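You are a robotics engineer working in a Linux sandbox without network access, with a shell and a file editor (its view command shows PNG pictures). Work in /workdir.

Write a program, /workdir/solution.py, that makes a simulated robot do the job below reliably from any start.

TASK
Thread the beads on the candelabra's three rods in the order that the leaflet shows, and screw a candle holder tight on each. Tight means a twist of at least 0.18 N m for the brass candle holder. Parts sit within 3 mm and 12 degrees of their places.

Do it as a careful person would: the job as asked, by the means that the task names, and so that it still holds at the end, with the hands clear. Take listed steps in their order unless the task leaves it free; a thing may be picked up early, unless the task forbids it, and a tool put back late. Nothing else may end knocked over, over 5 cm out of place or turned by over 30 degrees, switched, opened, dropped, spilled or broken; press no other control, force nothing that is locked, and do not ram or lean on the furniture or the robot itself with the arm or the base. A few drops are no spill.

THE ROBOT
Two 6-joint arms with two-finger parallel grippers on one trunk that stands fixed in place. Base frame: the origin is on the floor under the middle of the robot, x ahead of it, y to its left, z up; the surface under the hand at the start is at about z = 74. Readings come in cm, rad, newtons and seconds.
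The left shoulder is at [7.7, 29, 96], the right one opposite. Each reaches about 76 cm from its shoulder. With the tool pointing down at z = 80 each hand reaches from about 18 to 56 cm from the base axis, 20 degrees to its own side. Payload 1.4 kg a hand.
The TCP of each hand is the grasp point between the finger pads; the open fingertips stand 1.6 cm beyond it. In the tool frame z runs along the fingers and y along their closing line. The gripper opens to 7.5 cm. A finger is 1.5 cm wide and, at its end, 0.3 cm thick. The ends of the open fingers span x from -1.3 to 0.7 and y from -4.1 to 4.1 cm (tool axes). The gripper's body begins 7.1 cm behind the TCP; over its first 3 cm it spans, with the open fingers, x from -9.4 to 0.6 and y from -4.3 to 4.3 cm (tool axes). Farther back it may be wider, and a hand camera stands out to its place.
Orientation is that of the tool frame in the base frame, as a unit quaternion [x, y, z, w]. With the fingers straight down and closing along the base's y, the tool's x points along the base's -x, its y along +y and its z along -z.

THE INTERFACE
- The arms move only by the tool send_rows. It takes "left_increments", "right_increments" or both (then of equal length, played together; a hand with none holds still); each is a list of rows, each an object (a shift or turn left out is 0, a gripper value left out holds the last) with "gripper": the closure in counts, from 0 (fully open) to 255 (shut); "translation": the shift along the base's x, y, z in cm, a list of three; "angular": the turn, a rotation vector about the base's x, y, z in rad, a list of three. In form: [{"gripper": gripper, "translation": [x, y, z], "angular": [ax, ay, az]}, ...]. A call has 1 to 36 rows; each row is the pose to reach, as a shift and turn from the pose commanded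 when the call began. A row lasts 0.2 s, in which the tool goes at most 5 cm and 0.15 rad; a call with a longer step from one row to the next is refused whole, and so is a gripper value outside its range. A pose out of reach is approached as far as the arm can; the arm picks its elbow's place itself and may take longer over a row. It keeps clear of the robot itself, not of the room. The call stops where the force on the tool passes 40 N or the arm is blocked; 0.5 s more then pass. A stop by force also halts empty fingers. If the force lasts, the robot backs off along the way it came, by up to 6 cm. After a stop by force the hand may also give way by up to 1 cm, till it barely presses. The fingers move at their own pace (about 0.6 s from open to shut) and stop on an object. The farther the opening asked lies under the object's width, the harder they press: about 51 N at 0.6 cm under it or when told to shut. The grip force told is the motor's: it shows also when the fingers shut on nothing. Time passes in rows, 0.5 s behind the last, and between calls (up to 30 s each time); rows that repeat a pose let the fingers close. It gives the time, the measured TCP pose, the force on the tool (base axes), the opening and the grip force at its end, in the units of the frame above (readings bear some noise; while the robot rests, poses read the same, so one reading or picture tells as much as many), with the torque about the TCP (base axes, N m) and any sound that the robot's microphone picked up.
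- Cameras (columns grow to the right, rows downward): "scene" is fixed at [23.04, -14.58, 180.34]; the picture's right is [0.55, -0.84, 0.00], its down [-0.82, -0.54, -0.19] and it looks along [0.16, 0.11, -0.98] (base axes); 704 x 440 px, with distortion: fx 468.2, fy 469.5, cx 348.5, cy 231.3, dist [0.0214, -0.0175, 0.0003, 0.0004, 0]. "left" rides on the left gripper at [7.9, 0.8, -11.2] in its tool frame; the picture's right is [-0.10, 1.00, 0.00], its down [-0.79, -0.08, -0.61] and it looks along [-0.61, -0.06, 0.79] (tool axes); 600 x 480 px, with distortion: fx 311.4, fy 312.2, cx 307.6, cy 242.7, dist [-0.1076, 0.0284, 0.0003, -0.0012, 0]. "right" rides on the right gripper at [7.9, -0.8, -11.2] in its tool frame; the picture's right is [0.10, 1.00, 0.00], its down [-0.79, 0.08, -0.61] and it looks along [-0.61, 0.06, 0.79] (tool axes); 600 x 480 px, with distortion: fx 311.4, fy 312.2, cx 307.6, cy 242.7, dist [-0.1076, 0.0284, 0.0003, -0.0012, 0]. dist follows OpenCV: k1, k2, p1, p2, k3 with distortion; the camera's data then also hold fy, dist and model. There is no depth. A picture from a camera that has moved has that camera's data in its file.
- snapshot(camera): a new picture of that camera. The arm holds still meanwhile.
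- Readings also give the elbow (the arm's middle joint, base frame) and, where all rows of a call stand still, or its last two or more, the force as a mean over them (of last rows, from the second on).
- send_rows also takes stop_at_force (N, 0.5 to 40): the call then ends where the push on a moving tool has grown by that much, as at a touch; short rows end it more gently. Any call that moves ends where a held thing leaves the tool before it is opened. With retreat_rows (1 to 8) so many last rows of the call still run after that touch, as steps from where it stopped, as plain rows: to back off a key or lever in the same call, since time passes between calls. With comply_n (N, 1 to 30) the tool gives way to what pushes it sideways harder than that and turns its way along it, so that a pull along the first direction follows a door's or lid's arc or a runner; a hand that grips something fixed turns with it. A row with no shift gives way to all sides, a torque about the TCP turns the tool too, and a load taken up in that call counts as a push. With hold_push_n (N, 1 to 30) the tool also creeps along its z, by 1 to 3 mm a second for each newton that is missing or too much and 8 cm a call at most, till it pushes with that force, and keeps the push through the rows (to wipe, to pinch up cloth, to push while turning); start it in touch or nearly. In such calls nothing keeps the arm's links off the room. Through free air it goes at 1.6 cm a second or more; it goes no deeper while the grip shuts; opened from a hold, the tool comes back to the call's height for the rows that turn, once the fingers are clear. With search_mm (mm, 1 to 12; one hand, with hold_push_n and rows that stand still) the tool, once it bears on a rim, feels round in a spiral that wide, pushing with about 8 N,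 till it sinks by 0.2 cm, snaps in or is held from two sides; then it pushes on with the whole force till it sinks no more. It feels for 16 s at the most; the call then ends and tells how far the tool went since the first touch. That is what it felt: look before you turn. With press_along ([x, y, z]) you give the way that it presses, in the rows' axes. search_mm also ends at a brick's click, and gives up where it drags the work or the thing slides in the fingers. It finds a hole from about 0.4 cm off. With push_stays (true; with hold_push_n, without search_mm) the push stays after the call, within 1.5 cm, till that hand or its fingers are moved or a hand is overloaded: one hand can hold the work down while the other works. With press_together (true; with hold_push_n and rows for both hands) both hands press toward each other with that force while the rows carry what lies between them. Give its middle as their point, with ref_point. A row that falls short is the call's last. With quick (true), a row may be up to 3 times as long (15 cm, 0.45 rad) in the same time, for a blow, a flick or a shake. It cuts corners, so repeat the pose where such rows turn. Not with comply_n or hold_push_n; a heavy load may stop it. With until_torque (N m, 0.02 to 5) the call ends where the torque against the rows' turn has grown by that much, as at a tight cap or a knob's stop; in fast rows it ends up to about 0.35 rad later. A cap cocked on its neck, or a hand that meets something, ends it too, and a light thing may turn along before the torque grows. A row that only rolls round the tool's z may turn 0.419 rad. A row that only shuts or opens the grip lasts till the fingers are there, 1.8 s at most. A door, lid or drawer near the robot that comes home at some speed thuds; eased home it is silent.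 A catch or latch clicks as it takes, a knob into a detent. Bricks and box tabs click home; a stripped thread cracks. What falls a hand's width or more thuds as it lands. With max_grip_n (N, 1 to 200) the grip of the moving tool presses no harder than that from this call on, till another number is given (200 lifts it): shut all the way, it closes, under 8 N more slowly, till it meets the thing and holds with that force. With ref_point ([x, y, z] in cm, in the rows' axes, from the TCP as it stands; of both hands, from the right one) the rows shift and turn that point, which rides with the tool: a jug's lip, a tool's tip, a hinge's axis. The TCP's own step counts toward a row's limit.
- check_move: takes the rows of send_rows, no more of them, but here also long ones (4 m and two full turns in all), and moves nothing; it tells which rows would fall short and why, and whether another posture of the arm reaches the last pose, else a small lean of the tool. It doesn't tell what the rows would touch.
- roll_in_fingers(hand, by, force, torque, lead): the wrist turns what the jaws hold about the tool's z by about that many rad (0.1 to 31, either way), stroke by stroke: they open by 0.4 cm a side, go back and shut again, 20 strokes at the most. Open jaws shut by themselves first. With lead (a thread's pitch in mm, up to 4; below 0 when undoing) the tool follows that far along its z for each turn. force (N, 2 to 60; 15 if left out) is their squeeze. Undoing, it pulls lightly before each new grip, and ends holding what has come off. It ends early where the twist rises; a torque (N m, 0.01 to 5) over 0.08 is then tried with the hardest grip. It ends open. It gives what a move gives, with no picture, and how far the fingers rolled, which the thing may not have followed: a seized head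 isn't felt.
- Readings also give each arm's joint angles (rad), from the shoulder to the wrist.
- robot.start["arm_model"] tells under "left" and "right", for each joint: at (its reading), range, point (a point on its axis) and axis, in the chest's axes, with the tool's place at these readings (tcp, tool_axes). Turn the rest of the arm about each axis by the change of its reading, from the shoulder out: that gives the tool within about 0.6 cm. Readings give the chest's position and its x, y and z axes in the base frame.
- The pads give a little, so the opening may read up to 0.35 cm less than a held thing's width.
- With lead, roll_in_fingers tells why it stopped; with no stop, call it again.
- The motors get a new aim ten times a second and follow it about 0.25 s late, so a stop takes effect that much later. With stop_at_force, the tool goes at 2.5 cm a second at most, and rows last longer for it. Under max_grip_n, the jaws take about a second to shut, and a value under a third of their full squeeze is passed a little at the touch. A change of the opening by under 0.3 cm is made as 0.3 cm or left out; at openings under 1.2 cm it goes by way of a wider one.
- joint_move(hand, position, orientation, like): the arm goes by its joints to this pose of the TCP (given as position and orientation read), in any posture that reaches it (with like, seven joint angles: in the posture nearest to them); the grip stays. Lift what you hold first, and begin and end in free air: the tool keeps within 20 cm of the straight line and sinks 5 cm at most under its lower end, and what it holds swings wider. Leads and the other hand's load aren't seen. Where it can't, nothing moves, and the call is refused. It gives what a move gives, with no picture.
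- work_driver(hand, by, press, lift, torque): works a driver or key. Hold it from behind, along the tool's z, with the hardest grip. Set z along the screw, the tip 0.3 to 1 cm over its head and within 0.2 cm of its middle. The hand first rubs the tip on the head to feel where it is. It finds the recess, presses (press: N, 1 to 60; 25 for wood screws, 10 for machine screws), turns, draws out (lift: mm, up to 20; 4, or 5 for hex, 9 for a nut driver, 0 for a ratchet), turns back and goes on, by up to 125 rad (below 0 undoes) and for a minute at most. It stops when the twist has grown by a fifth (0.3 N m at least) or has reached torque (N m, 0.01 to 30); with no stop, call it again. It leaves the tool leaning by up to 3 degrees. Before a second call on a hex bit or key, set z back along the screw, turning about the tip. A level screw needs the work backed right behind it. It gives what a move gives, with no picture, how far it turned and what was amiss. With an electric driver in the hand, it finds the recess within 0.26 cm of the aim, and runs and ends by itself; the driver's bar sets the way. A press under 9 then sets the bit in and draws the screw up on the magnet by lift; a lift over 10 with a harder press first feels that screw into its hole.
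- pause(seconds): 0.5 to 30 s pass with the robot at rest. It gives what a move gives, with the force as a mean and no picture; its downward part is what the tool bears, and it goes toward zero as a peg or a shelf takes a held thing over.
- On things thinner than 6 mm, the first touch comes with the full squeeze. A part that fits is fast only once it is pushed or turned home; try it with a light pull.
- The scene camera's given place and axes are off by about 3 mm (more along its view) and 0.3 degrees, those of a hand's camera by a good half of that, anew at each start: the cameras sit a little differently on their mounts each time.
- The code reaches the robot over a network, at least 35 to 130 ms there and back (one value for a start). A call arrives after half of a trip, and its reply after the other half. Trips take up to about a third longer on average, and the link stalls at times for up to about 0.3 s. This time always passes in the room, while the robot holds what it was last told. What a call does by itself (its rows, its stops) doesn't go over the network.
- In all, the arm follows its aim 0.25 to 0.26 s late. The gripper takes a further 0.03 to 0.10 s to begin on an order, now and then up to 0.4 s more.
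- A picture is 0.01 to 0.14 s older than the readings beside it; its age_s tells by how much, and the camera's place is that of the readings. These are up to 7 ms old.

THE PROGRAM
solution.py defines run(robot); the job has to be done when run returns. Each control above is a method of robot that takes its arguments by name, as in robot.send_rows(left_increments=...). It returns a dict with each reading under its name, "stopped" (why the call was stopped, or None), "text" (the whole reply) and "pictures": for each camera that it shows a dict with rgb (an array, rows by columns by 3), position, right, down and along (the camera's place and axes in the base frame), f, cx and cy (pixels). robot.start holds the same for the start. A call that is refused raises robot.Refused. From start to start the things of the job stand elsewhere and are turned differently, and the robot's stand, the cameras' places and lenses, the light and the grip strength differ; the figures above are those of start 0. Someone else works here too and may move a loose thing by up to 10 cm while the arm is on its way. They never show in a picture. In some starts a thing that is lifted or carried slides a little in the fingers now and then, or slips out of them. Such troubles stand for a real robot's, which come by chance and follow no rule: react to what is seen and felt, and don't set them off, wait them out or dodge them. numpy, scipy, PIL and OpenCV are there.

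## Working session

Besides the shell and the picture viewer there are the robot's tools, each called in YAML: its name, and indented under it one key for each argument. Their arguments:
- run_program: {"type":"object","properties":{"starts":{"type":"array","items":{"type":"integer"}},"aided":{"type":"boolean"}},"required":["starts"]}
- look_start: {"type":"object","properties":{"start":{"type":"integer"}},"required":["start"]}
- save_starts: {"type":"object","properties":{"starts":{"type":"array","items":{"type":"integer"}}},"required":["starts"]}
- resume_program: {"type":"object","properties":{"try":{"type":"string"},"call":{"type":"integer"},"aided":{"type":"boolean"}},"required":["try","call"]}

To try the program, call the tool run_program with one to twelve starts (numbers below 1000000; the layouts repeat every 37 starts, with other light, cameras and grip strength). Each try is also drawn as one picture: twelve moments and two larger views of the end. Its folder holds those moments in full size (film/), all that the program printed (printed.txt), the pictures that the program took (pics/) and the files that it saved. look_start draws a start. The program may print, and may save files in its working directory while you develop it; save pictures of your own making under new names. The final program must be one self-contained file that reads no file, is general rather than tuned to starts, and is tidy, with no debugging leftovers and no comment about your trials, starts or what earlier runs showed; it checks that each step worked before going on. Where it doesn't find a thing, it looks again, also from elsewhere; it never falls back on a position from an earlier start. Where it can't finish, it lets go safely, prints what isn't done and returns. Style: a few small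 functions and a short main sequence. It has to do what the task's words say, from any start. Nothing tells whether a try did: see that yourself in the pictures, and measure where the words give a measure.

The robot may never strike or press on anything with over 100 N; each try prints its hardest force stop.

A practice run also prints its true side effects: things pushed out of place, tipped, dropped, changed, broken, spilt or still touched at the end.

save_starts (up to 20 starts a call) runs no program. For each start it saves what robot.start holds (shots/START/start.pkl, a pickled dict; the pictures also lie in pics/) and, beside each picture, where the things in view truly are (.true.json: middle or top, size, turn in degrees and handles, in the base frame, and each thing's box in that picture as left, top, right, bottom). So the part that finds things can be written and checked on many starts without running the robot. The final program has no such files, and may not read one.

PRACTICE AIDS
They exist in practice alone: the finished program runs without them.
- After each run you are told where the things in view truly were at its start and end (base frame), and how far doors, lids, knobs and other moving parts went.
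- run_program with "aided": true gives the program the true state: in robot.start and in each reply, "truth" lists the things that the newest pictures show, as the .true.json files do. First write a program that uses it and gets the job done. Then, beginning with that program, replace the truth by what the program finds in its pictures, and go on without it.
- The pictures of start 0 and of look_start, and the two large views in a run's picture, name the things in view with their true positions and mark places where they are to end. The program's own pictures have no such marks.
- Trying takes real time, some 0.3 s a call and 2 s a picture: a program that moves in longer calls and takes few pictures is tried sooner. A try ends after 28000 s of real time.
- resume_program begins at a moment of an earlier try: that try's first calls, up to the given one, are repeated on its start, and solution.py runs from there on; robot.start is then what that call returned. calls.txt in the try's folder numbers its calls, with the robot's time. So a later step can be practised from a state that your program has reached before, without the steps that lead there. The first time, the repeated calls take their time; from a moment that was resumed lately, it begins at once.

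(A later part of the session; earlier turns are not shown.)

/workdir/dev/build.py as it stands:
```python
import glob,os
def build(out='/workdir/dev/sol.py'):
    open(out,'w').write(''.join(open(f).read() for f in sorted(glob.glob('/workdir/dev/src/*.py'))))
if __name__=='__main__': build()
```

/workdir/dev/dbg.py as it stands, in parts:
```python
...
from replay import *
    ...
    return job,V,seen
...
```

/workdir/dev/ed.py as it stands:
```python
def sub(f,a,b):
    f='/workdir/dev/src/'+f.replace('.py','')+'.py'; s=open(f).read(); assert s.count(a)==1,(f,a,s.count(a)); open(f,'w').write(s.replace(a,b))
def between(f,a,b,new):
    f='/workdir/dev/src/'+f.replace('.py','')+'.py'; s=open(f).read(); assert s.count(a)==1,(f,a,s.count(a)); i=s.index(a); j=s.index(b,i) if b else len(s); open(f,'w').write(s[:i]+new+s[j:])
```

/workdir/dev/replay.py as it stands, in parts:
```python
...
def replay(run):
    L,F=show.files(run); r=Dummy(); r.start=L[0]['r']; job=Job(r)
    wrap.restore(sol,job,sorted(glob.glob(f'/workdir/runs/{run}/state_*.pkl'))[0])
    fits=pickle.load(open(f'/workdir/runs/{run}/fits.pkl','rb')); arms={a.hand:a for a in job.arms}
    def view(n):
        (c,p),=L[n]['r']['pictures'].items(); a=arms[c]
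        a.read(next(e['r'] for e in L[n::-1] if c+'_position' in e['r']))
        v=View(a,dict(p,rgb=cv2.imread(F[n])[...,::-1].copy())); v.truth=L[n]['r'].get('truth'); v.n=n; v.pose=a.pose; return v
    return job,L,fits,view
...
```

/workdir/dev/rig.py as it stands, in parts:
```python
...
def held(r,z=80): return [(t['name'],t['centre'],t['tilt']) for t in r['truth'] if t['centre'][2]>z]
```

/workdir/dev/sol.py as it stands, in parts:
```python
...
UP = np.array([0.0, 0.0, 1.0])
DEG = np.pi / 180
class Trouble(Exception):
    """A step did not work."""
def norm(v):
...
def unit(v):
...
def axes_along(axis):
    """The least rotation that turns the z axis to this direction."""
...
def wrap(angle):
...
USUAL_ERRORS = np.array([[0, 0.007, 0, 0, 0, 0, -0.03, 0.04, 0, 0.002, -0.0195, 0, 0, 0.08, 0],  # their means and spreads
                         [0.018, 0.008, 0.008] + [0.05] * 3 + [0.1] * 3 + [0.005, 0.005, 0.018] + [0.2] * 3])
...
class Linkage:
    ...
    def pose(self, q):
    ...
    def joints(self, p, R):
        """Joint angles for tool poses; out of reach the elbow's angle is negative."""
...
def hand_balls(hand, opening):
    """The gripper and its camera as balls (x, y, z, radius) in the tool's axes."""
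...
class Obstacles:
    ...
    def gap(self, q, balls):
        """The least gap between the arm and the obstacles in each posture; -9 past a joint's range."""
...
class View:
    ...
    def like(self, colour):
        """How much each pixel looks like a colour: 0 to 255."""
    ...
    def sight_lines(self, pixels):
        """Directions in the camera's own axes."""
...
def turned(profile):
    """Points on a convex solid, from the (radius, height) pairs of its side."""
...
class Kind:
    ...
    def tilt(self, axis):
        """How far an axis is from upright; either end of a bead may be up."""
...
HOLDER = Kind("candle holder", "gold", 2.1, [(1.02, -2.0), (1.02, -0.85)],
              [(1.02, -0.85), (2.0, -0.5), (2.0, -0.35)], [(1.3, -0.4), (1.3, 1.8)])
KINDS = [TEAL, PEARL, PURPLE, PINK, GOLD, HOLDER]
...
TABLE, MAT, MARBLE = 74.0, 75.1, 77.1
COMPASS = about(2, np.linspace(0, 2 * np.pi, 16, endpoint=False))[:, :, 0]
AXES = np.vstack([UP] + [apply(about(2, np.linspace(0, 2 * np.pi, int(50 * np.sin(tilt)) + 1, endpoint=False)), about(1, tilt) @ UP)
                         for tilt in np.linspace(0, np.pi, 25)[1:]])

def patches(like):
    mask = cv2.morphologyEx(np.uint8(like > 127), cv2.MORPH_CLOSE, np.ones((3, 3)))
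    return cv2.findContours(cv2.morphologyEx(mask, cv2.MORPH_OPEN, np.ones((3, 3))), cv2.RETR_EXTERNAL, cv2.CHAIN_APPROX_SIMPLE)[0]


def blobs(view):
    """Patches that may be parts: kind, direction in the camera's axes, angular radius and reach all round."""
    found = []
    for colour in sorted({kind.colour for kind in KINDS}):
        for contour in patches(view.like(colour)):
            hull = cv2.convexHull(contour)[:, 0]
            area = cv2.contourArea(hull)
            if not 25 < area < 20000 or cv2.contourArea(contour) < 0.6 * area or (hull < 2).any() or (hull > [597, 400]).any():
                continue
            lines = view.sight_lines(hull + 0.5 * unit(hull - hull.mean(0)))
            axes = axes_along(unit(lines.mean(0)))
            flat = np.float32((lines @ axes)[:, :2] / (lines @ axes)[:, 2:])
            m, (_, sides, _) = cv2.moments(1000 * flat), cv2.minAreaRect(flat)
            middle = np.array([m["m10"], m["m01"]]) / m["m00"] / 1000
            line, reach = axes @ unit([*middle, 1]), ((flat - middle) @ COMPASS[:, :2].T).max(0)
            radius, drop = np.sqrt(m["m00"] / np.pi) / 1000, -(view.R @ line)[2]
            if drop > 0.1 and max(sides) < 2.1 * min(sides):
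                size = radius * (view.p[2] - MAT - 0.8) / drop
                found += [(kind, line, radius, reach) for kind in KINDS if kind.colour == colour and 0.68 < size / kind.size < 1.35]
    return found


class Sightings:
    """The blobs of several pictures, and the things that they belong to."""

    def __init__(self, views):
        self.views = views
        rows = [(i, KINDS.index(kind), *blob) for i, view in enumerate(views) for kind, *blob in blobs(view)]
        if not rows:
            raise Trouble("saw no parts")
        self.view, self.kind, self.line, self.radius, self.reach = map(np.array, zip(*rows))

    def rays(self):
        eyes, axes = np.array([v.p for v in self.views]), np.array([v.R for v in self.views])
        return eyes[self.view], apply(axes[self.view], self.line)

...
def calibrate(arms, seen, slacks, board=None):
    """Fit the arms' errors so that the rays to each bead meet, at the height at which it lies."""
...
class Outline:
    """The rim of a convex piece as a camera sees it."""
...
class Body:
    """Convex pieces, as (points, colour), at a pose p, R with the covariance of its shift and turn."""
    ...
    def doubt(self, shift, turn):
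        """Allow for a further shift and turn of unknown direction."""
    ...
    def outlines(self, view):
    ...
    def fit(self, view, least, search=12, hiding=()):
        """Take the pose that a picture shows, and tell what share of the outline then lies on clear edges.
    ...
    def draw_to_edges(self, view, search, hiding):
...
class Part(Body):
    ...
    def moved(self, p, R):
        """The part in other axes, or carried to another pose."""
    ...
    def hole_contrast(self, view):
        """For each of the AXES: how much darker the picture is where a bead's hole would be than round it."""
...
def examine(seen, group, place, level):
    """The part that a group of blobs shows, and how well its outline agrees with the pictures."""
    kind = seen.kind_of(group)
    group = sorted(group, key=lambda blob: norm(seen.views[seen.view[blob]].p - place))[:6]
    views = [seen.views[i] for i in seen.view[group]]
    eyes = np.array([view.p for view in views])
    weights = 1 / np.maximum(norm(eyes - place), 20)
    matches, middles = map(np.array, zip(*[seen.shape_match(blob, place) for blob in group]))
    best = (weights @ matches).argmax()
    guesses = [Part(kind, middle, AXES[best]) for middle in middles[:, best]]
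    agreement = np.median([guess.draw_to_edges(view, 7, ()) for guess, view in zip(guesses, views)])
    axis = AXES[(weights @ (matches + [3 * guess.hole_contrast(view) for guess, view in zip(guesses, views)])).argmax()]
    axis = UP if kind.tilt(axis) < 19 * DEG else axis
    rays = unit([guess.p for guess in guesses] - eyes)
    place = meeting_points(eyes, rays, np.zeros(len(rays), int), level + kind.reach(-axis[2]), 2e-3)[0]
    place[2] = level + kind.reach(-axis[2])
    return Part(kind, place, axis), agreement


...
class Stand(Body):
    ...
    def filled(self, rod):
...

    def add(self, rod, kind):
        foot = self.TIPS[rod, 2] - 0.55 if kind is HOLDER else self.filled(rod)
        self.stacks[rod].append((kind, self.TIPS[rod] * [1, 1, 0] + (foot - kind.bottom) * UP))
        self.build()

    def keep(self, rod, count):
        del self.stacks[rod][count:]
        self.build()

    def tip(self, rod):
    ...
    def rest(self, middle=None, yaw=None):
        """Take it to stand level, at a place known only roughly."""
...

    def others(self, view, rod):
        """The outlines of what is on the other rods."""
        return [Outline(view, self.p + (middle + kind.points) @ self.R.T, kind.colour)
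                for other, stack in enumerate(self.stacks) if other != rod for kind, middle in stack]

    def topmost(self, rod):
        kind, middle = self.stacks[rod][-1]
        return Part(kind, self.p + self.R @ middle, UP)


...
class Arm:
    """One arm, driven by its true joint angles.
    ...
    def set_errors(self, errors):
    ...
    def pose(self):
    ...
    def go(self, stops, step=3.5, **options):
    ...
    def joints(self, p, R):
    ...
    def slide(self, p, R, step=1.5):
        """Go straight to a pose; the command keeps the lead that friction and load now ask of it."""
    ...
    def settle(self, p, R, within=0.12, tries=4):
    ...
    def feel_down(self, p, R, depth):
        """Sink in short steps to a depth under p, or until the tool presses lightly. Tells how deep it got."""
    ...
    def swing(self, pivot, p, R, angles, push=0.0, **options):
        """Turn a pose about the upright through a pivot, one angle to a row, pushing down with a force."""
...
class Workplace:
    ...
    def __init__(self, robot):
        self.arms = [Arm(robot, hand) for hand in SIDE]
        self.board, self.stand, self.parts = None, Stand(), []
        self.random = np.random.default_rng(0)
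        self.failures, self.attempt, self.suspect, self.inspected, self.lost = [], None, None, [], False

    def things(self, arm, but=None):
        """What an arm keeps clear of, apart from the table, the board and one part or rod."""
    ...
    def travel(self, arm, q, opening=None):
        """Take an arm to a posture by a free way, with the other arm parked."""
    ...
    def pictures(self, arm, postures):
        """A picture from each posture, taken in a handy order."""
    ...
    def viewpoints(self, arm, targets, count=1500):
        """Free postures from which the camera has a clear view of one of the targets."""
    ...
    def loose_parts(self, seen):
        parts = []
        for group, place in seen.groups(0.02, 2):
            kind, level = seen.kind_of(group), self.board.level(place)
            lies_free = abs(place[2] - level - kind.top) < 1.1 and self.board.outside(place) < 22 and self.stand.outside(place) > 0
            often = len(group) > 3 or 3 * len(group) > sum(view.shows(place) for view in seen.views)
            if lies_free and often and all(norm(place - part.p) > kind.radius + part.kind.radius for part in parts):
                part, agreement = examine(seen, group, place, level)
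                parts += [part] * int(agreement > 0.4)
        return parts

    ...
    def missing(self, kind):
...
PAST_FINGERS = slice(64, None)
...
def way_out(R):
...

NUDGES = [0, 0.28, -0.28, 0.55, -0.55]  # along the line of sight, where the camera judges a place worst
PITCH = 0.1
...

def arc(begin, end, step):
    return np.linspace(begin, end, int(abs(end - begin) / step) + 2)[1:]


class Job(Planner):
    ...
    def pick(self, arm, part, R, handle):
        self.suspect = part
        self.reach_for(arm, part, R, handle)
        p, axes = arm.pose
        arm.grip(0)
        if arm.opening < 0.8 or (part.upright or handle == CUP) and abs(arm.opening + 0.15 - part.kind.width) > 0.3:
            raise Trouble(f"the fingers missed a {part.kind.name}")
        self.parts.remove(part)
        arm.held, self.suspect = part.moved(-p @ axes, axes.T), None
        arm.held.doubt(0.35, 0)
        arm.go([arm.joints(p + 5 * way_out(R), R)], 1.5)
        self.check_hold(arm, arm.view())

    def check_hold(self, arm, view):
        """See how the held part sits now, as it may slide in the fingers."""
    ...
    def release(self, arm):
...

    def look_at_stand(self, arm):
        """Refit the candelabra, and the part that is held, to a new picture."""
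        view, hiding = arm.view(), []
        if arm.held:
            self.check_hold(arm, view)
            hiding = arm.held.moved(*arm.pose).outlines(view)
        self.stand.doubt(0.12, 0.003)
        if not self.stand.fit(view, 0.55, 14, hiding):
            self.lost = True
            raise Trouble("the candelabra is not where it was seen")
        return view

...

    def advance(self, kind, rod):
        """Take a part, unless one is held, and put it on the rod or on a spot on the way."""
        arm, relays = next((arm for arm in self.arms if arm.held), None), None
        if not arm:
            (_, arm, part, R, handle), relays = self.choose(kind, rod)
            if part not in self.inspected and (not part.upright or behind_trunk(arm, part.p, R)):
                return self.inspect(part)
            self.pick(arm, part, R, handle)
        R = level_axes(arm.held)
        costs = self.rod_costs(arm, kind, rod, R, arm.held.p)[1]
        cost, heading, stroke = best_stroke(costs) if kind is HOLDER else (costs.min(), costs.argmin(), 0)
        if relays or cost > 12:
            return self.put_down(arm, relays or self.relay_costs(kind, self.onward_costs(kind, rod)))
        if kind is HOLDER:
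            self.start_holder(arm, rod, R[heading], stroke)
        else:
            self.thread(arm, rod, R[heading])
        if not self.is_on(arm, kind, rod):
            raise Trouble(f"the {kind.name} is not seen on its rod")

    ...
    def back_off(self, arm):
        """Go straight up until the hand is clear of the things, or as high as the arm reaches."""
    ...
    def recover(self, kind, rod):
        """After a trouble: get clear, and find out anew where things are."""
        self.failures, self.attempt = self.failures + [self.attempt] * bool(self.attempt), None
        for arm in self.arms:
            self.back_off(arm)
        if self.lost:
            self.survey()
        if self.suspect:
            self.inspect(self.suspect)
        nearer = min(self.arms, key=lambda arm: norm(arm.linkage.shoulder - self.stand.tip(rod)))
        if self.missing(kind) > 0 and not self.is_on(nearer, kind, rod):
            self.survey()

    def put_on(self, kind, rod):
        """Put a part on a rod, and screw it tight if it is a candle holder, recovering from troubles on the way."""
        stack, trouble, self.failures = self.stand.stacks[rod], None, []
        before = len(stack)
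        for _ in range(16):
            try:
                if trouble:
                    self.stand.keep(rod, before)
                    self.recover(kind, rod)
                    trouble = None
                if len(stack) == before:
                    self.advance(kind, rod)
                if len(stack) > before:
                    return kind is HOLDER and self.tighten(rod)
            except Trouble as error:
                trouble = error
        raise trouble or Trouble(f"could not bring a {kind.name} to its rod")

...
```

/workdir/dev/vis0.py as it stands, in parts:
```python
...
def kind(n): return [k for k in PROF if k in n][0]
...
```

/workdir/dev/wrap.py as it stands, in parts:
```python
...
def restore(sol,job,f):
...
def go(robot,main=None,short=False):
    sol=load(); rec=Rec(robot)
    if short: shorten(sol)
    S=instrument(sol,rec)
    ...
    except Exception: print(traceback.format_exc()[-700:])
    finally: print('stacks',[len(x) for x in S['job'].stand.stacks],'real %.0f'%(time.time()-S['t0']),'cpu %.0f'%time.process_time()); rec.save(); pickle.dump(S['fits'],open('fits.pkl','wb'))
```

```bash
cd /workdir/dev; python3 replay.py 022_start15 728 742 l
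```

```text
728 snapshot
729 1 0  p [23.96 30.03 99.09] F [0.4, -0.6, 1.0] [0.02, 0.02, 0.0] w 3.79 0.0 
730 14 [ 28.15 -28.54  -2.35] 112 p [51.99  1.53 96.68] F [-9.8, 7.8, -3.9] [-0.07, 0.01, -0.06] w 4.2 0.0 
731 snapshot
732 4 [ 1.27  0.57 -3.31]  p [53.31  2.37 93.49] F [-5.7, 3.7, -0.8] [0.0, -0.02, 0.07] w 4.2 0.0 
733 snapshot
734 2 [ 0.57 -0.08 -1.8 ]  p [53.92  2.26 91.55] F [5.5, -5.5, 1.5] [0.05, 0.09, 0.06] w 4.2 0.1 
735 1 [-0.03  0.04  0.14]  p [54.    2.31 91.4 ] F [2.1, -1.5, 1.3] [0.04, 0.02, 0.03] w 4.2 0.1 
736 1 [-0.11 -0.01  0.29]  p [53.87  2.27 91.4 ] F [1.9, -2.3, 0.0] [0.01, 0.04, 0.02] w 4.2 0.2 
737 snapshot
738 1 [ 0.01 -0.13  0.36]  p [53.85  2.24 91.63] F [1.2, 0.3, -0.5] [-0.06, 0.0, -0.03] w 4.2 0.1 
739 1 [ 0.03 -0.1   0.12]  p [53.98  2.05 92.41] F [-3.7, 2.6, -1.1] [-0.03, 0.0, -0.04] w 4.2 0.1 
740 1 [-0.1   0.08 -0.66]  p [53.82  2.2  91.15] F [-6.9, 5.5, -2.4] [-0.02, -0.03, -0.01] w 4.2 0.2 
741 1 [-0.01  0.08  0.13]  p [53.74  2.19 91.36] F [-6.8, 4.7, -2.9] [-0.05, -0.08, -0.05] w 4.2 0.3 
742 2 [-1.78 -0.53  5.7 ]  p [52.18  1.86 97.57] F [3.6, -2.3, -0.4] [-0.08, -0.07, 0.0] w 4.2 0.1 
```

```bash
cd /workdir/dev; cat > e23.py <<'E'
from ed import *
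sub('h_job','NUDGES = [0, 0.28, -0.28, 0.55, -0.55]','NUDGES = [0, 0.18, -0.18, 0, 0.38, -0.38]')
between('h_job','    def look_at_stand(self, arm):','    def advance(self','''    def look_at_stand(self, arm, *hiding):
        """Refit the candelabra, and the part that is held, to a new picture."""
        view = arm.view()
        if arm.held:
            self.check_hold(arm, view)
            hiding += (arm.held.moved(*arm.pose),)
        self.stand.doubt(0.12, 0.003)
        if not self.stand.fit(view, 0.55, 14, [outline for part in hiding for outline in part.outlines(view)]):
            self.lost = True
            raise Trouble("the candelabra is not where it was seen")
        return view

    def come_near(self, arm, target, q, skip=0):
        """Take a posture like q from which a place is in plain sight."""
        postures = self.viewpoints(arm, [target])
        if len(postures):
            self.travel(arm, postures[np.argsort(norm(postures - q))[min(skip, len(postures) - 1)]])

    def on_tip(self, arm, rod, R):
        """The TCP's place with the held part's foot on a rod's tip. Outlines put that part a little too far away."""
        return self.stand.tip(rod) - arm.held.kind.bottom * UP - R @ arm.held.p + 0.08 * arm.held.kind.radius * ahead(R)

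    def hover(self, arm, rod, R, nudge):
        """Bring the held part just over a rod's tip, steering by pictures. Gives the TCP's place at the touch."""
        for looks in range(4):
            self.look_at_stand(arm)
            p = self.on_tip(arm, rod, R) + nudge * ahead(R)
            if looks and norm((arm.pose[0] - p - 0.5 * UP) * [1, 1, 0.3]) < 0.15:
                break
            arm.settle(p + 0.5 * UP, R)
        return p

    def enter(self, arm, rod, R, enough, depth):
        """Let the held part sink onto a rod's tip, trying nearby places if it is not then seen to be on."""
        self.attempt, self.offered = (self.on_tip(arm, rod, R), R), True
        self.stand.rest()
        self.come_near(arm, self.stand.tip(rod) - 5.5 * UP, arm.linkage.joints(*self.attempt))
        self.look_at_stand(arm)
        self.travel(arm, arm.joints(self.on_tip(arm, rod, R) + 1.5 * UP, R))
        for nudge in NUDGES:
            p = self.hover(arm, rod, R, nudge)
            if arm.feel_down(p, R, depth) > enough:
                self.look_at_stand(arm)
                sunk = self.on_tip(arm, rod, arm.pose[1]) - arm.pose[0]
                if norm(sunk[:2]) < 0.45 and sunk[2] > 0.85 * enough:
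                    return
            arm.go([arm.joints(np.r_[arm.pose[0][:2], p[2] + 1], R)], 1)
        raise Trouble(f"a {arm.held.kind.name} would not go on its rod")

    def thread(self, arm, rod, R):
        """Thread the held bead, take it down the rod while the hand can follow freely, and let it slide home."""
        self.enter(arm, rod, R, 0.68, 1.0)
        top, p = self.on_tip(arm, rod, R)[2], arm.pose[0]
        way = p - np.arange(1, p[2] - top + self.stand.TIPS[rod, 2] - self.stand.filled(rod) - 3)[:, None] * UP
        q, balls = arm.linkage.joints(way, R), hand_balls(arm.hand, arm.opening + 1.3)
        free = (self.things(arm, rod).gap(q, balls) > 0.7) & (self.things(arm).gap(q, balls[PAST_FINGERS]) > 0.7)
        for place in way[np.cumprod(free) > 0]:
            arm.slide(place, R, 0.5)
            if norm((arm.pose[0] - place) * [1, 1, 0.6]) > 0.35:
                break
        self.release(arm)
        arm.slide(np.r_[p[:2], top + 1], R, 1.0)
        self.back_off(arm)

    def start_holder(self, arm, rod, R, stroke):
        """Set the held candle holder on a rod's thread and give it a first turn."""
        self.enter(arm, rod, R, 0.3, 0.48)
        p, R = arm.pose
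        arm.swing(p + R @ arm.held.p, p, R, arc(0, -stroke, 0.08), 3)
        arm.go([arm.q])
        self.release(arm)
        arm.slide(arm.pose[0] + 4 * way_out(arm.pose[1]), arm.pose[1])

    def is_on(self, arm, kind, rod):
        """Look whether a part has come to lie on top of a rod's stack, and if so note it."""
        for skip in (0, 40, 120):
            self.come_near(arm, self.stand.next_on(rod, kind).p, arm.q, skip)
            view = self.look_at_stand(arm, self.stand.next_on(rod, kind))
            if self.stand.shows_next(view, rod, kind):
                self.stand.add(rod, kind)
                return True
        return False

''')
sub('h_job','''def arc(begin''','''def ahead(R):
    """The level direction in which the hand's camera looks."""
    return -unit(R[:, 0] * [1, 1, 0])


def arc(begin''')
sub('h_job','''        if self.missing(kind) > 0 and not self.is_on(nearer, kind, rod):''','''        if self.missing(kind) > 0 and not (self.offered and self.is_on(nearer, kind, rod)):''')
sub('h_job','''        self.suspect = part
        self.reach_for''','''        self.suspect, self.offered = part, False
        self.reach_for''')
sub('h_job','''        stack, trouble, self.failures = self.stand.stacks[rod], None, []
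''','''        stack, trouble, self.failures, self.offered = self.stand.stacks[rod], None, [], False
''')
sub('f_world','''        self.failures, self.attempt, self.suspect, self.inspected, self.lost = [], None, None, [], False
''','''        self.attempt, self.failures = None, []  # the tool pose being tried, and those at which something went wrong
        self.suspect, self.inspected = None, []  # a part that may have moved, and those seen from nearby
        self.lost = self.offered = False  # whether the candelabra has moved, and a part was held over its rod
''')
between('d_scene','    def add(self, rod, kind):','    def keep(self','''    def seat(self, rod, kind):
        """Where the middle of the next part on a rod comes to lie; a candle holder sits on the thread's start."""
        foot = self.TIPS[rod, 2] - 0.55 if kind is HOLDER else self.filled(rod)
        return self.TIPS[rod] * [1, 1, 0] + (foot - kind.bottom) * UP

    def add(self, rod, kind):
        self.stacks[rod].append((kind, self.seat(rod, kind)))
        self.build()

''')
between('d_scene','    def others(self, view, rod):','    def topmost(self','''    def next_on(self, rod, kind):
        return Part(kind, self.p + self.R @ self.seat(rod, kind), UP)

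    def shows_next(self, view, rod, kind):
        """Whether a picture shows a further part on a rod more clearly than the bare rod."""
        hiding = [Outline(view, self.p + (middle + placed.points) @ self.R.T, placed.colour)
                  for other, stack in enumerate(self.stacks) if other != rod for placed, middle in stack]
        section = self.seat(rod, kind) + turned([(0.285, kind.bottom + 0.1), (0.285, kind.top)])
        bare = Body([(section, "gold")], self.p, self.R, [0.1] * 3 + [0.002] * 3)
        return self.next_on(rod, kind).fit(view, 0.58, 5, hiding) > bare.draw_to_edges(view, 3, hiding)

''')
between('c_parts','def patches(like):','class Sightings:','''def patches(like):
    mask = cv2.morphologyEx(np.uint8(like > 127), cv2.MORPH_CLOSE, np.ones((3, 3)))
    found = cv2.findContours(cv2.morphologyEx(mask, cv2.MORPH_OPEN, np.ones((3, 3))), cv2.RETR_EXTERNAL, cv2.CHAIN_APPROX_NONE)[0]
    return [rim[:, 0] for rim in found if 15 < cv2.contourArea(rim) < 20000 and (rim > 1).all() and (rim < [598, 401]).all()]


def halves(rim):
    """The two ends of a patch, which may be two parts that touch."""
    spokes = rim - rim.mean(0)
    along = spokes @ np.linalg.eigh(spokes.T @ spokes)[1][:, 1]
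    return rim[along < 0], rim[along >= 0]


def readings_of(view, colour, rim):
    """What part a patch may be: kind, direction in the camera's axes, angular radius and reach all round."""
    hull = cv2.convexHull(rim)[:, 0]
    if not 25 < cv2.contourArea(hull) < cv2.contourArea(rim) / 0.6:
        return []
    lines = view.sight_lines(hull + 0.5 * unit(hull - hull.mean(0)))
    axes = axes_along(unit(lines.mean(0)))
    flat = np.float32((lines @ axes)[:, :2] / (lines @ axes)[:, 2:])
    m, (_, sides, _) = cv2.moments(1000 * flat), cv2.minAreaRect(flat)
    middle = np.array([m["m10"], m["m01"]]) / m["m00"] / 1000
    line, reach = axes @ unit([*middle, 1]), ((flat - middle) @ COMPASS[:, :2].T).max(0)
    radius, drop = np.sqrt(m["m00"] / np.pi) / 1000, -(view.R @ line)[2]
    if drop < 0.1 or max(sides) > 2.1 * min(sides):
        return []
    size = radius * (view.p[2] - MAT - 0.8) / drop
    return [(kind, line, radius, reach) for kind in KINDS if kind.colour == colour and 0.68 < size / kind.size < 1.35]


def blobs(view):
    for colour in sorted({kind.colour for kind in KINDS}):
        for rim in patches(view.like(colour)):
            whole = readings_of(view, colour, rim)
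            ends = [] if whole else [readings_of(view, colour, half) for half in halves(rim)]
            yield from whole + sum(ends, []) * all(ends)


''')
E
python3 e23.py && python3 build.py && cat t15.py && grep -n "inspect\|TROUBLE\|survey" /workdir/runs/022_start3/trace.txt | sed -n 1,30p | cut -c1-140
```

```text
"""redo all inspects of runs"""
from replay import *
np.set_printoptions(precision=2,suppress=True,linewidth=200)
def inspects(pat):
    for d in sorted(glob.glob('/workdir/runs/%s'%pat)):
        run=os.path.basename(d); T=[l for l in open(d+'/trace.txt') if l.split()[1] in('inspect','stock')]; job=None
        for a,b in zip(T,T[1:]):
            if 'inspect' in a and 'stock' in b:
                if not job: job,L,fits,view=replay(run)
                p=np.array(a.split('[')[1].split(']')[0].split(),float); n0,n1=int(a.split()[0]),int(b.split()[0])
                yield run,n0,a.split()[2][:4],p,a.split('/')[-1].strip(),job,[view(e['n']) for e in L[n0:n1] if e['name']=='snapshot']
if __name__=='__main__':
  ims=[]
  for run,n0,name,p,tilt,job,V in inspects(sys.argv[1]):
    seen=Sightings(V); s=''
    for g,place in seen.groups(0.02,2):
        if norm(place-p)<3.5:
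            k=seen.kind_of(g); part,ag=examine(seen,g,place,job.board.level(place)); s+=' | %s %d %s tilt %d ag %.2f'%(k.name[:4],len(g),part.p,k.tilt(part.axis)/DEG,ag)
            if k is HOLDER: ims+=[drawfit(v,part,130,text='%s %d'%(run[9:],n0)) for v in V]
    print(run[4:],n0,name,tilt,s,[(t['centre'],t['tilt']) for t in V[0].truth if norm(t['centre']-p)<2])
  sheet(ims,12,'a')
1:   1  survey
91: 220     !! TROUBLE a teal bead is not where it was seen
93: 220    inspect teal@[ 54.94 -25.91  76.6 ]/0
176: 382     !! TROUBLE the candelabra is not where it was seen
178: 382    survey
249: 540    inspect teal@[ 48.88 -31.06  76.7 ]/22
261: 566     inspect teal@[38.47 -2.4  76.67]/0
348: 724    inspect pink@[ 65.59 -28.94  75.33]/67
360: 755     inspect pink@[ 50.04 -34.31  76.21]/40
433: 893    !! TROUBLE the candle holder is not seen on its rod
442: 899    survey
476:1006     !! TROUBLE a candle holder is not where it was seen
478:1006    inspect cand@[37.2  13.04 77.1 ]/0
487:1022    survey
491:1072    !! TROUBLE found no candle holder that can be taken
500:1078    survey
504:1128    !! TROUBLE found no candle holder that can be taken
513:1134    survey
517:1184    !! TROUBLE found no candle holder that can be taken
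526:1190    survey
530:1240    !! TROUBLE found no candle holder that can be taken
539:1246    survey
543:1296    inspect cand@[38.01 11.95 77.14]/67
547:1305    !! TROUBLE found no candle holder that can be taken
556:1312    survey
560:1362    !! TROUBLE found no candle holder that can be taken
569:1368    survey
573:1418    !! TROUBLE found no candle holder that can be taken
582:1424    survey
586:1474    !! TROUBLE found no candle holder that can be taken
```

```bash
cd /workdir/dev; for r in "899 950" "1006 1016" "1022 1072" "1078 1128"; do echo == $r; python3 dbg.py 022_start3 $r cand; done; python3 show.py 022_start3 1008 1010 1012 1014 >/dev/null; cat data.py | head -50
```

```text
== 899 950
cand 10 9 [84.61 52.35 74.52] dz -1.28 [82.25 51.61 75.94] tilt 97 agree 0.45
cand 10 15 [42.17  3.71 76.82] dz -0.08 [42.24  3.65 77.1 ] tilt 0 agree 0.89
cand 7 14 [39.16 10.85 77.16] dz 0.26 [39.13 10.94 77.1 ] tilt 0 agree 0.91
cand 7 8 [36.51 13.83 76.96] dz 0.06 [36.63 13.78 77.14] tilt 67 agree 0.46
cand 6 6 [96.06 38.75 76.6 ] dz 0.80 [96.6  38.88 76.  ] tilt 0 agree 0.42
cand 2 13 [39.33 10.97 75.2 ] dz -1.70 [38.41 10.84 77.34] tilt 29 agree 0.60
cand 2 15 [42.55  3.77 75.68] dz -1.22 [42.14  4.16 77.34] tilt 22 agree 0.51
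== 1006 1016
   blob 1009 [315.67  96.08]
   blob 1009 [265.09 139.13]
   blob 1011 [310.01 115.37]
   blob 1013 [331.8 123.1]
   blob 1013 [297.52 106.99]
   blob 1015 [344.59 144.9 ]
   blob 1015 [291.54  99.46]
cand 3 4 [36.4  13.67 76.85] dz -0.05 [36.41 13.83 77.1 ] tilt 0 agree 0.74
cand 3 4 [39.05 11.07 77.21] dz 0.31 [39.12 10.92 77.1 ] tilt 0 agree 0.69
== 1022 1072
cand 9 11 [39.04 10.85 77.19] dz 0.29 [39.14 10.88 77.32] tilt 142 agree 0.57
cand 8 8 [84.84 52.44 74.35] dz -1.45 [82.83 51.19 75.94] tilt 97 agree 0.56
cand 6 8 [36.48 13.87 77.  ] dz 0.10 [36.39 13.75 77.15] tilt 82 agree 0.45
cand 5 6 [96.09 38.75 76.85] dz 1.05 [96.86 38.81 76.  ] tilt 0 agree 0.38
cand 2 9 [37.44 12.61 77.17] dz 0.27 [37.64 12.37 77.23] tilt 127 agree 0.49
cand 2 11 [82.21 17.45 74.08] dz -1.72 [78.61 15.8  75.89] tilt 112 agree 0.00
cand 2 6 [103.3  -36.29  74.59] dz -1.21 [100.05 -36.55  75.94] tilt 97 agree 0.20
== 1078 1128
cand 9 14 [39.15 10.81 76.97] dz 0.07 [39.07 11.   77.34] tilt 22 agree 0.46
cand 8 11 [36.49 13.85 77.  ] dz 0.10 [36.5  13.79 77.1 ] tilt 0 agree 0.62
cand 6 5 [84.54 52.26 74.56] dz -1.24 [82.54 50.99 76.05] tilt 82 agree 0.24
cand 5 5 [96.34 38.69 77.09] dz 1.29 [98.31 39.3  76.  ] tilt 0 agree 0.56
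cand 3 12 [37.52 12.54 76.83] dz -0.07 [37.56 12.46 77.13] tilt 52 agree 0.38
cand 2 8 [103.23 -36.17  74.61] dz -1.19 [ 99.11 -36.92  76.05] tilt 82 agree 0.36
cand 2 8 [70.39 11.94 79.84] dz 4.04 [77.78 15.26 75.94] tilt 97 agree 0.00
import pickle,glob,os,cv2,numpy as np,sys
sys.path.insert(0,'/workdir/dev')
import sol
from sol import *
np.set_printoptions(precision=3,suppress=True,linewidth=200)
def readlog(d): return pickle.load(open(f'/workdir/runs/{d}/log.pkl','rb'))
class Dummy: pass
def load(run):
    L=readlog(run); r=Dummy(); r.start=L[0]['r']; arms={h:Arm(r,h) for h in SIDE}; V=[]
    F={c:sorted(glob.glob(f'/workdir/runs/{run}/pics/*_{c}.png'),key=lambda f:int(os.path.basename(f).split('_')[0])) for c in('left','right','scene')}
    n={c:sum(c in e['r']['pictures'] for e in L) for c in F}
    last=None
    for e in L:
        if 'time_s' in e['r']: last=e['r']
        for c,p in e['r']['pictures'].items():
            if e['name']=='start' and len(F[c])<n[c]: continue
            f=F[c].pop(0)
            if c=='scene' or e['name']=='start': continue
            v=View(arms[c],dict(p,rgb=cv2.imread(f)[...,::-1].copy())); v.truth=e['r'].get('truth'); v.file=f; v.n=e['n']; v.last=last; V.append(v)
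    return arms,V,L
def sheet(ims,cols,name,scale=1):
    h,w=ims[0].shape[:2]
    ims=[cv2.resize(i,(w,h)) if i.shape[:2]!=(h,w) else i for i in ims]
    while len(ims)%cols: ims.append(np.zeros_like(ims[0]))
    m=np.vstack([np.hstack(ims[i:i+cols]) for i in range(0,len(ims),cols)])
    if scale!=1: m=cv2.resize(m,None,fx=scale,fy=scale,interpolation=cv2.INTER_CUBIC if scale>1 else cv2.INTER_AREA)
    cv2.imwrite('/workdir/pics/'+name+'.png',m[...,::-1])
def kind(n): return [k for k in ('teal','pearl','purple','pink','gold','base','holder',n) if k in n][0]
RUNS=sorted([os.path.basename(d) for d in glob.glob('/workdir/runs/01[56]_*')],key=lambda r:int(r.split('start')[1]))
def calibrated(run):
    arms,V,L=load(run); E,W,b,R,t,base=pickle.load(open('/workdir/dev/scene.pkl','rb'))[run]
    for a,e,w in zip(arms.values(),E,W): a.set_errors(e); a.wood=w
    for v in V: v.place()
    T=[]
    for v in V[::-1]:
        for u in v.truth:
            c=R.inv().apply(u['centre']-t)
            if not any(u['name']==w['name'] and norm(c-w['c'])<1 for w in T): T.append(dict(u,c=c))
    return arms,V,b,base,T
def drawfit(v,body,size=None,scale=3,hiding=(),text=None,box=None):
    f=body.rim(v,3,hiding)
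    if not f: return np.zeros((size or 100,size or 100,3),np.uint8)
    P,N=f[:2]; o,c=nearest_edges(*f[2:]); u=v.project(P)
    if box is None:
        m=(u.min(0)+u.max(0))/2; r=max(np.ptp(u,axis=0).max()/2+6,12); box=(m[0]-r,m[1]-r,2*r,2*r)
    if size: scale=size/box[2]
    M=np.array([[scale,0,-box[0]*scale],[0,scale,-box[1]*scale]]); im=np.uint8(cv2.warpAffine(v.rgb,M,(int(round(box[2]*scale)),int(round(box[3]*scale))),flags=cv2.INTER_CUBIC).clip(0,255))
    for a,oo,cc in zip(u,o,c):
        x=tuple((((a-box[:2])*scale)*16).round().astype(int).tolist()); cv2.circle(im,x,10,(0,255,0) if cc*(abs(oo)<1)>.5 else (255,0,0),-1,cv2.LINE_AA,4)
    if text: cv2.putText(im,text,(2,12),0,.42,(255,255,255),1)
```

View /workdir/pics/a.png

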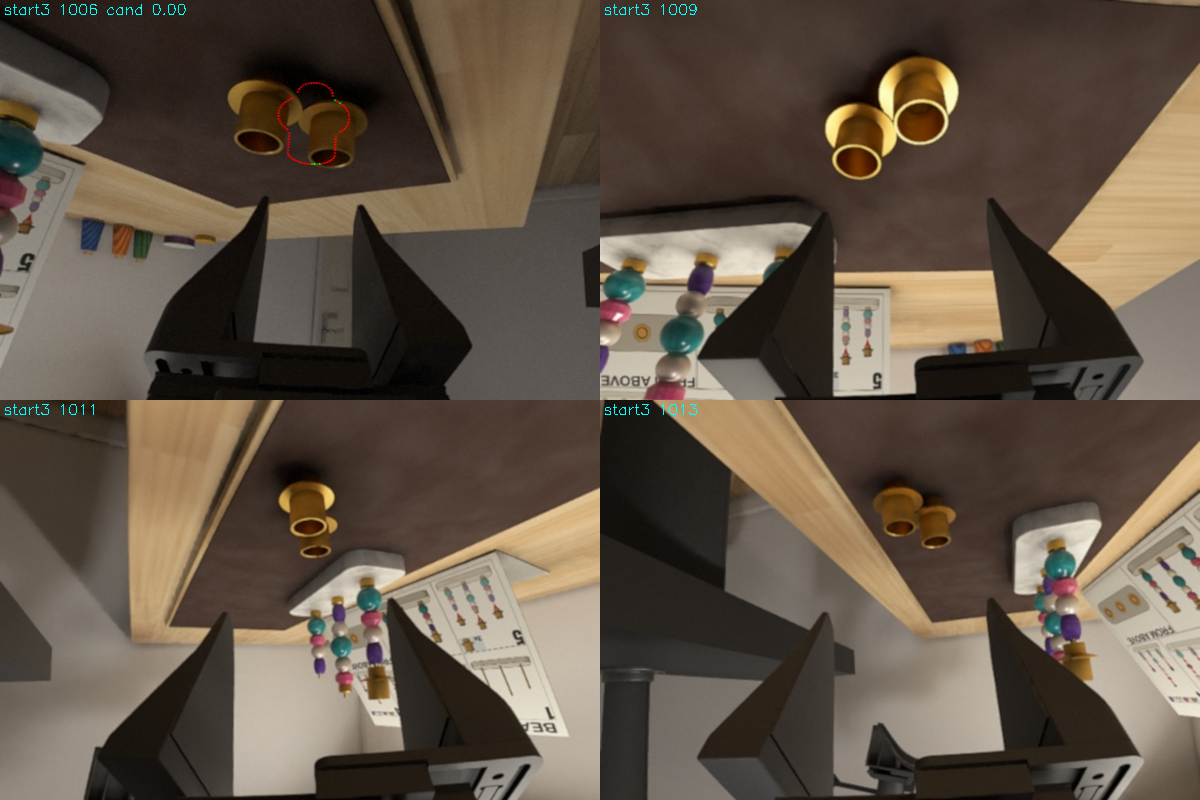

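```bash
cd /workdir/dev; cat > e24.py <<'E'
from ed import *
between('d_fit','    best = (weights @ matches).argmax()\n','    rays = unit([guess.p','''
    def fitted(index):
        guesses = [Part(kind, middle, AXES[index]) for middle in middles[:, index]]
        return np.median([guess.draw_to_edges(view, 7, ()) for guess, view in zip(guesses, views)]), guesses

    agreement, guesses = fitted((weights @ matches).argmax())
    axis = AXES[(weights @ (matches + [3 * guess.hole_contrast(view) for guess, view in zip(guesses, views)])).argmax()]
    if agreement < 0.7 and fitted(0)[0] > agreement + 0.08:
        (agreement, guesses), axis = fitted(0), UP
    axis = UP if kind.tilt(axis) < 19 * DEG else axis
''')
sub('f_world','> kind.radius + part.kind.radius for','> 0.75 * (kind.radius + part.kind.radius) for')
E
python3 e24.py && python3 build.py; for r in "899 950" "1022 1072" "1078 1128"; do echo == $r; python3 dbg.py 022_start3 $r cand | head -4; done
cat > t17.py <<'E'
"""redo the first surveys of runs with the present code and compare with the truth"""
from replay import *
import time,resource
np.set_printoptions(precision=2,suppress=True,linewidth=200)
for d in sorted(glob.glob('/workdir/runs/%s'%sys.argv[1])):
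    run=os.path.basename(d); job,L,fits,view=replay(run); old=job.parts
    n=int(sorted(glob.glob(d+'/state_*.pkl'))[0][-8:-4]); E=[a.errors.copy() for a in job.arms]
    for a in job.arms: a.set_errors(USUAL_ERRORS[0])
    V=[view(e['n']) for e in L[:n] if e['name']=='snapshot']; t=time.process_time()
    calibrate(job.arms,Sightings(V[:12]),(0.15,0.1,0.06,0.03,0.02)); first=job.loose_parts(Sightings(V[:12]))
    seen=Sightings(V[:32]); calibrate(job.arms,seen,(0.03,0.02,0.012),job.board); P=job.loose_parts(seen)
    print(run,len(seen.view),[sum(p.kind is k for p in first) for k in KINDS],[sum(p.kind is k for p in P) for k in KINDS],'tilted',[(p.kind.name,p.p) for p in P if not p.upright],'maxdiff %.2f'%max(min(norm(p.p-o.p) for o in old) for p in P),'cpu %.0f'%(time.process_time()-t),'mem',resource.getrusage(0).ru_maxrss//1000)
E
python3 t17.py '022_*'
```

```text
== 899 950
cand 10 9 [84.61 52.35 74.52] dz -1.28 [82.25 51.61 75.94] tilt 97 agree 0.45
cand 10 15 [42.17  3.71 76.82] dz -0.08 [42.24  3.65 77.1 ] tilt 0 agree 0.89
cand 7 14 [39.16 10.85 77.16] dz 0.26 [39.13 10.94 77.1 ] tilt 0 agree 0.91
cand 7 8 [36.51 13.83 76.96] dz 0.06 [36.38 13.76 77.1 ] tilt 0 agree 0.81
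== 1022 1072
cand 9 11 [39.04 10.85 77.19] dz 0.29 [39.23 10.9  77.1 ] tilt 0 agree 0.86
cand 8 8 [84.84 52.44 74.35] dz -1.45 [82.83 51.19 75.94] tilt 97 agree 0.56
cand 6 8 [36.48 13.87 77.  ] dz 0.10 [36.45 13.79 77.1 ] tilt 0 agree 0.86
cand 5 6 [96.09 38.75 76.85] dz 1.05 [96.71 38.75 76.  ] tilt 0 agree 0.54
== 1078 1128
cand 9 14 [39.15 10.81 76.97] dz 0.07 [39.2  10.92 77.1 ] tilt 0 agree 0.89
cand 8 11 [36.49 13.85 77.  ] dz 0.10 [36.49 13.77 77.1 ] tilt 0 agree 0.86
cand 6 5 [84.54 52.26 74.56] dz -1.24 [82.86 51.27 76.  ] tilt 0 agree 0.33
cand 5 5 [96.34 38.69 77.09] dz 1.29 [98.31 39.3  76.  ] tilt 0 agree 0.56
022_start14 359 [3, 3, 3, 3, 4, 3] [3, 4, 3, 3, 4, 3] tilted [('gold spacer', array([67.48, -8.04, 74.81])), ('candle holder', array([30.97,  6.55, 76.03])), ('pink bead', array([27.1 , 50.07, 75.33]))] maxdiff 0.30 cpu 9 mem 357
022_start15 389 [3, 3, 3, 3, 3, 3] [3, 4, 3, 3, 4, 3] tilted [('candle holder', array([28.7 , 15.86, 75.98]))] maxdiff 0.10 cpu 9 mem 478
022_start18 443 [3, 4, 3, 3, 4, 3] [3, 4, 3, 3, 4, 3] tilted [] maxdiff 0.22 cpu 10 mem 540
022_start19 423 [3, 4, 3, 3, 3, 3] [3, 4, 3, 3, 4, 3] tilted [('candle holder', array([35.02,  5.36, 75.98]))] maxdiff 0.30 cpu 8 mem 540
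022_start22 421 [3, 4, 3, 3, 4, 3] [3, 4, 3, 3, 4, 3] tilted [('candle holder', array([27.08, 17.41, 75.89]))] maxdiff 0.90 cpu 11 mem 540
022_start23 374 [3, 4, 3, 2, 4, 3] [3, 4, 3, 3, 4, 3] tilted [('gold spacer', array([ 51.29, -21.36,  74.81])), ('pink bead', array([39.24, 39.45, 75.33]))] maxdiff 0.07 cpu 9 mem 540
022_start25 366 [3, 3, 3, 3, 4, 3] [3, 4, 3, 3, 4, 3] tilted [('gold spacer', array([25.87,  3.79, 74.95]))] maxdiff 0.12 cpu 9 mem 540
022_start27 351 [3, 4, 3, 3, 4, 3] [3, 4, 3, 3, 4, 3] tilted [('pink bead', array([49.67, 37.75, 75.29])), ('pearl', array([31.04, 39.58, 75.2 ])), ('pearl', array([20.02, 16.56, 75.2 ]))] maxdiff 0.56 cpu 9 mem 540
022_start3 401 [3, 4, 3, 3, 4, 3] [3, 4, 3, 3, 4, 3] tilted [('pink bead', array([ 65.84, -28.94,  75.33]))] maxdiff 0.20 cpu 9 mem 540
022_start33 371 [3, 3, 3, 2, 4, 3] [3, 4, 3, 3, 4, 3] tilted [('candle holder', array([18.87, 12.42, 76.03]))] maxdiff 0.09 cpu 8 mem 540
022_start36 445 [3, 4, 3, 3, 4, 3] [3, 4, 3, 3, 4, 3] tilted [('purple bead', array([ 71.51, -24.54,  75.  ]))] maxdiff 0.15 cpu 10 mem 562
022_start7 352 [3, 2, 3, 3, 4, 3] [3, 4, 3, 3, 4, 3] tilted [('candle holder', array([ 38.33, -32.62,  75.98])), ('gold spacer', array([17.11, 15.9 , 75.91]))] maxdiff 0.32 cpu 7 mem 562
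```

```bash
cd /workdir/dev; cat > e25.py <<'E'
from ed import *
between('c_parts','    def groups(self, slack, least):','        groups = []\n','''    def votes(self, height, slack):
        """If each blob in turn shows a part at this height: how well every blob agrees with that."""
        eyes, rays = self.rays()
        places = eyes + rays * ((height - eyes[:, 2]) / rays[:, 2])[:, None]
        distances = cdist(places, eyes)
        cosines = (places @ rays.T - (eyes * rays).sum(1)) / distances
        size = self.radius * distances / np.array([kind.size for kind in KINDS])[self.kind]
        alike = (self.kind[:, None] == self.kind) & (abs(np.log(size)) < 0.3 + 2 * slack)
        return np.float32(np.clip(1 - 2 * (1 - cosines) / slack ** 2, 0, 1) * alike)

    def groups(self, slack, least):
        """Sets of blobs, one from a picture at most, whose rays meet within an angle of slack, and where."""
        eyes, rays = self.rays()
        votes = np.vstack([self.votes(height, slack) for height in np.arange(TABLE + 0.5, MARBLE + 2, 20 * slack)])
        source = np.arange(len(votes)) % len(rays)
''')
E
python3 e25.py && python3 build.py; python3 t17.py '022_start2[23]'; ls /workdir/runs/022_start27/state_*; grep -n "cand" /workdir/runs/022_start27/trace.txt | grep -v fit | head; cat > /workdir/solution.py <<'E'
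import sys; sys.path.insert(0,'/workdir/dev')
import wrap,glob
def main(sol,rec):
    job=sol.Job(rec); f=sorted(glob.glob('/workdir/runs/022_start27/state_*.pkl'))[-7]; wrap.restore(sol,job,f); print(f)
    fd=sol.Arm.feel_down; n=[0]
    def once(a,p,R,d):
        r=fd(a,p,R,d); n[0]+=1
        return 0 if n[0]==1 else r
    sol.Arm.feel_down=once
    job.put_on(sol.HOLDER,0)
    job.put_on(sol.HOLDER,2)
def run(robot): wrap.go(robot,main)
E
```

```text
022_start22 421 [3, 4, 3, 3, 4, 3] [3, 4, 3, 3, 4, 3] tilted [('candle holder', array([27.08, 17.41, 75.89]))] maxdiff 0.90 cpu 10 mem 280
022_start23 374 [3, 4, 3, 2, 4, 3] [3, 4, 3, 3, 4, 3] tilted [('gold spacer', array([ 51.29, -21.36,  74.81])), ('pink bead', array([39.24, 39.45, 75.33]))] maxdiff 0.07 cpu 8 mem 392
/workdir/runs/022_start27/state_0068.pkl
/workdir/runs/022_start27/state_0101.pkl
/workdir/runs/022_start27/state_0135.pkl
/workdir/runs/022_start27/state_0169.pkl
/workdir/runs/022_start27/state_0204.pkl
/workdir/runs/022_start27/state_0239.pkl
/workdir/runs/022_start27/state_0273.pkl
/workdir/runs/022_start27/state_0308.pkl
/workdir/runs/022_start27/state_0346.pkl
/workdir/runs/022_start27/state_0384.pkl
/workdir/runs/022_start27/state_0416.pkl
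/workdir/runs/022_start27/state_0485.pkl
/workdir/runs/022_start27/state_0516.pkl
/workdir/runs/022_start27/state_0551.pkl
/workdir/runs/022_start27/state_0587.pkl
/workdir/runs/022_start27/state_0651.pkl
/workdir/runs/022_start27/state_0717.pkl
/workdir/runs/022_start27/state_0753.pkl
/workdir/runs/022_start27/state_0788.pkl
/workdir/runs/022_start27/state_0803.pkl
/workdir/runs/022_start27/state_0845.pkl
/workdir/runs/022_start27/state_0860.pkl
/workdir/runs/022_start27/state_0890.pkl
/workdir/runs/022_start27/state_0904.pkl
406: 753   advance cand 0
407: 753    pick l cand@[31.29  3.12 77.1 ]/0 h-45/l22 1.00
434: 803   advance cand 2
435: 803    pick r cand@[29.27  9.69 77.1 ]/0 h59/l32 1.00
462: 860   advance cand 1
463: 860    pick l cand@[ 27.5  -12.86  77.1 ]/0 h-67/l32 1.00
```

resume_program:
  try: "runs/022_start27"
  call: 752
  aided: true

```text
start 27: the program ran to its end; ended at 1311 s after 274 calls; force stops 0; side effects: none; picture: runs/023_start27/film.png
truly, at the start (base frame, cm): candelabra base middle [43.3, 3.7, 83.5], turned -82.0 degrees; gold spacer bead middle [52.1, -0.8, 75.6], turned -49.0 degrees; large teal bead middle [31.1, -19.1, 76.6], turned 43.0 degrees; pink faceted bead middle [35.6, -26.7, 76.0], turned -177.0 degrees; large cream pearl middle [25.5, 25.4, 76.2], turned -11.0 degrees; purple barrel bead middle [48.1, -12.9, 76.4], turned 163.0 degrees; gold spacer bead middle [26.2, 20.2, 75.6], turned 144.0 degrees; purple barrel bead middle [50.8, -18.0, 76.4], turned -166.0 degrees; large cream pearl middle [31.1, 39.7, 75.2], turned -26.0 degrees; large teal bead middle [36.3, -14.5, 76.6], turned -139.0 degrees; large cream pearl middle [20.0, 16.6, 75.2], turned 82.0 degrees; pink faceted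 bead middle [42.0, -14.7, 76.0], turned 86.0 degrees; gold spacer bead middle [50.2, -21.8, 75.6], turned -74.0 degrees; gold spacer bead middle [46.0, -25.1, 75.6], turned 40.0 degrees; large teal bead middle [36.9, 22.7, 76.6], turned 96.0 degrees; pink faceted bead middle [49.7, 37.7, 75.3], turned 171.0 degrees
truly, at the end (base frame, cm): candelabra base middle [43.1, 3.7, 83.5], turned -81.0 degrees; gold spacer bead middle [41.8, 11.4, 77.8], turned -64.0 degrees; large teal bead middle [43.2, 3.7, 84.6], turned 90.0 degrees; pink faceted bead middle [44.4, -4.0, 82.3], turned -155.0 degrees; large cream pearl middle [43.1, 3.8, 82.0], turned -121.0 degrees; purple barrel bead middle [43.1, 3.7, 79.7], turned -155.0 degrees; gold spacer bead middle [43.2, 3.7, 90.5], turned 117.0 degrees; purple barrel bead middle [44.4, -4.0, 86.6], turned -154.0 degrees; large cream pearl middle [44.4, -4.0, 84.2], turned -69.0 degrees; large teal bead middle [44.3, -4.0, 79.9], turned -141.0 degrees; large cream pearl middle [43.1, 3.7, 87.1], turned 21.0 degrees; pink faceted bead middle [41.9, 11.4, 82.3], turned 115.0 degrees; gold spacer bead middle [44.4, -4.0, 77.8], turned -118.0 degrees; gold spacer bead middle [43.1, 3.7, 77.8], turned 79.0 degrees; large teal bead middle [41.9, 11.4, 79.9], turned 98.0 degrees; pink faceted bead middle [43.2, 3.7, 89.0], turned 142.0 degrees
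/workdir/runs/022_start27/state_0753.pkl
stacks [6, 7, 6] real 2001 cpu 12
```

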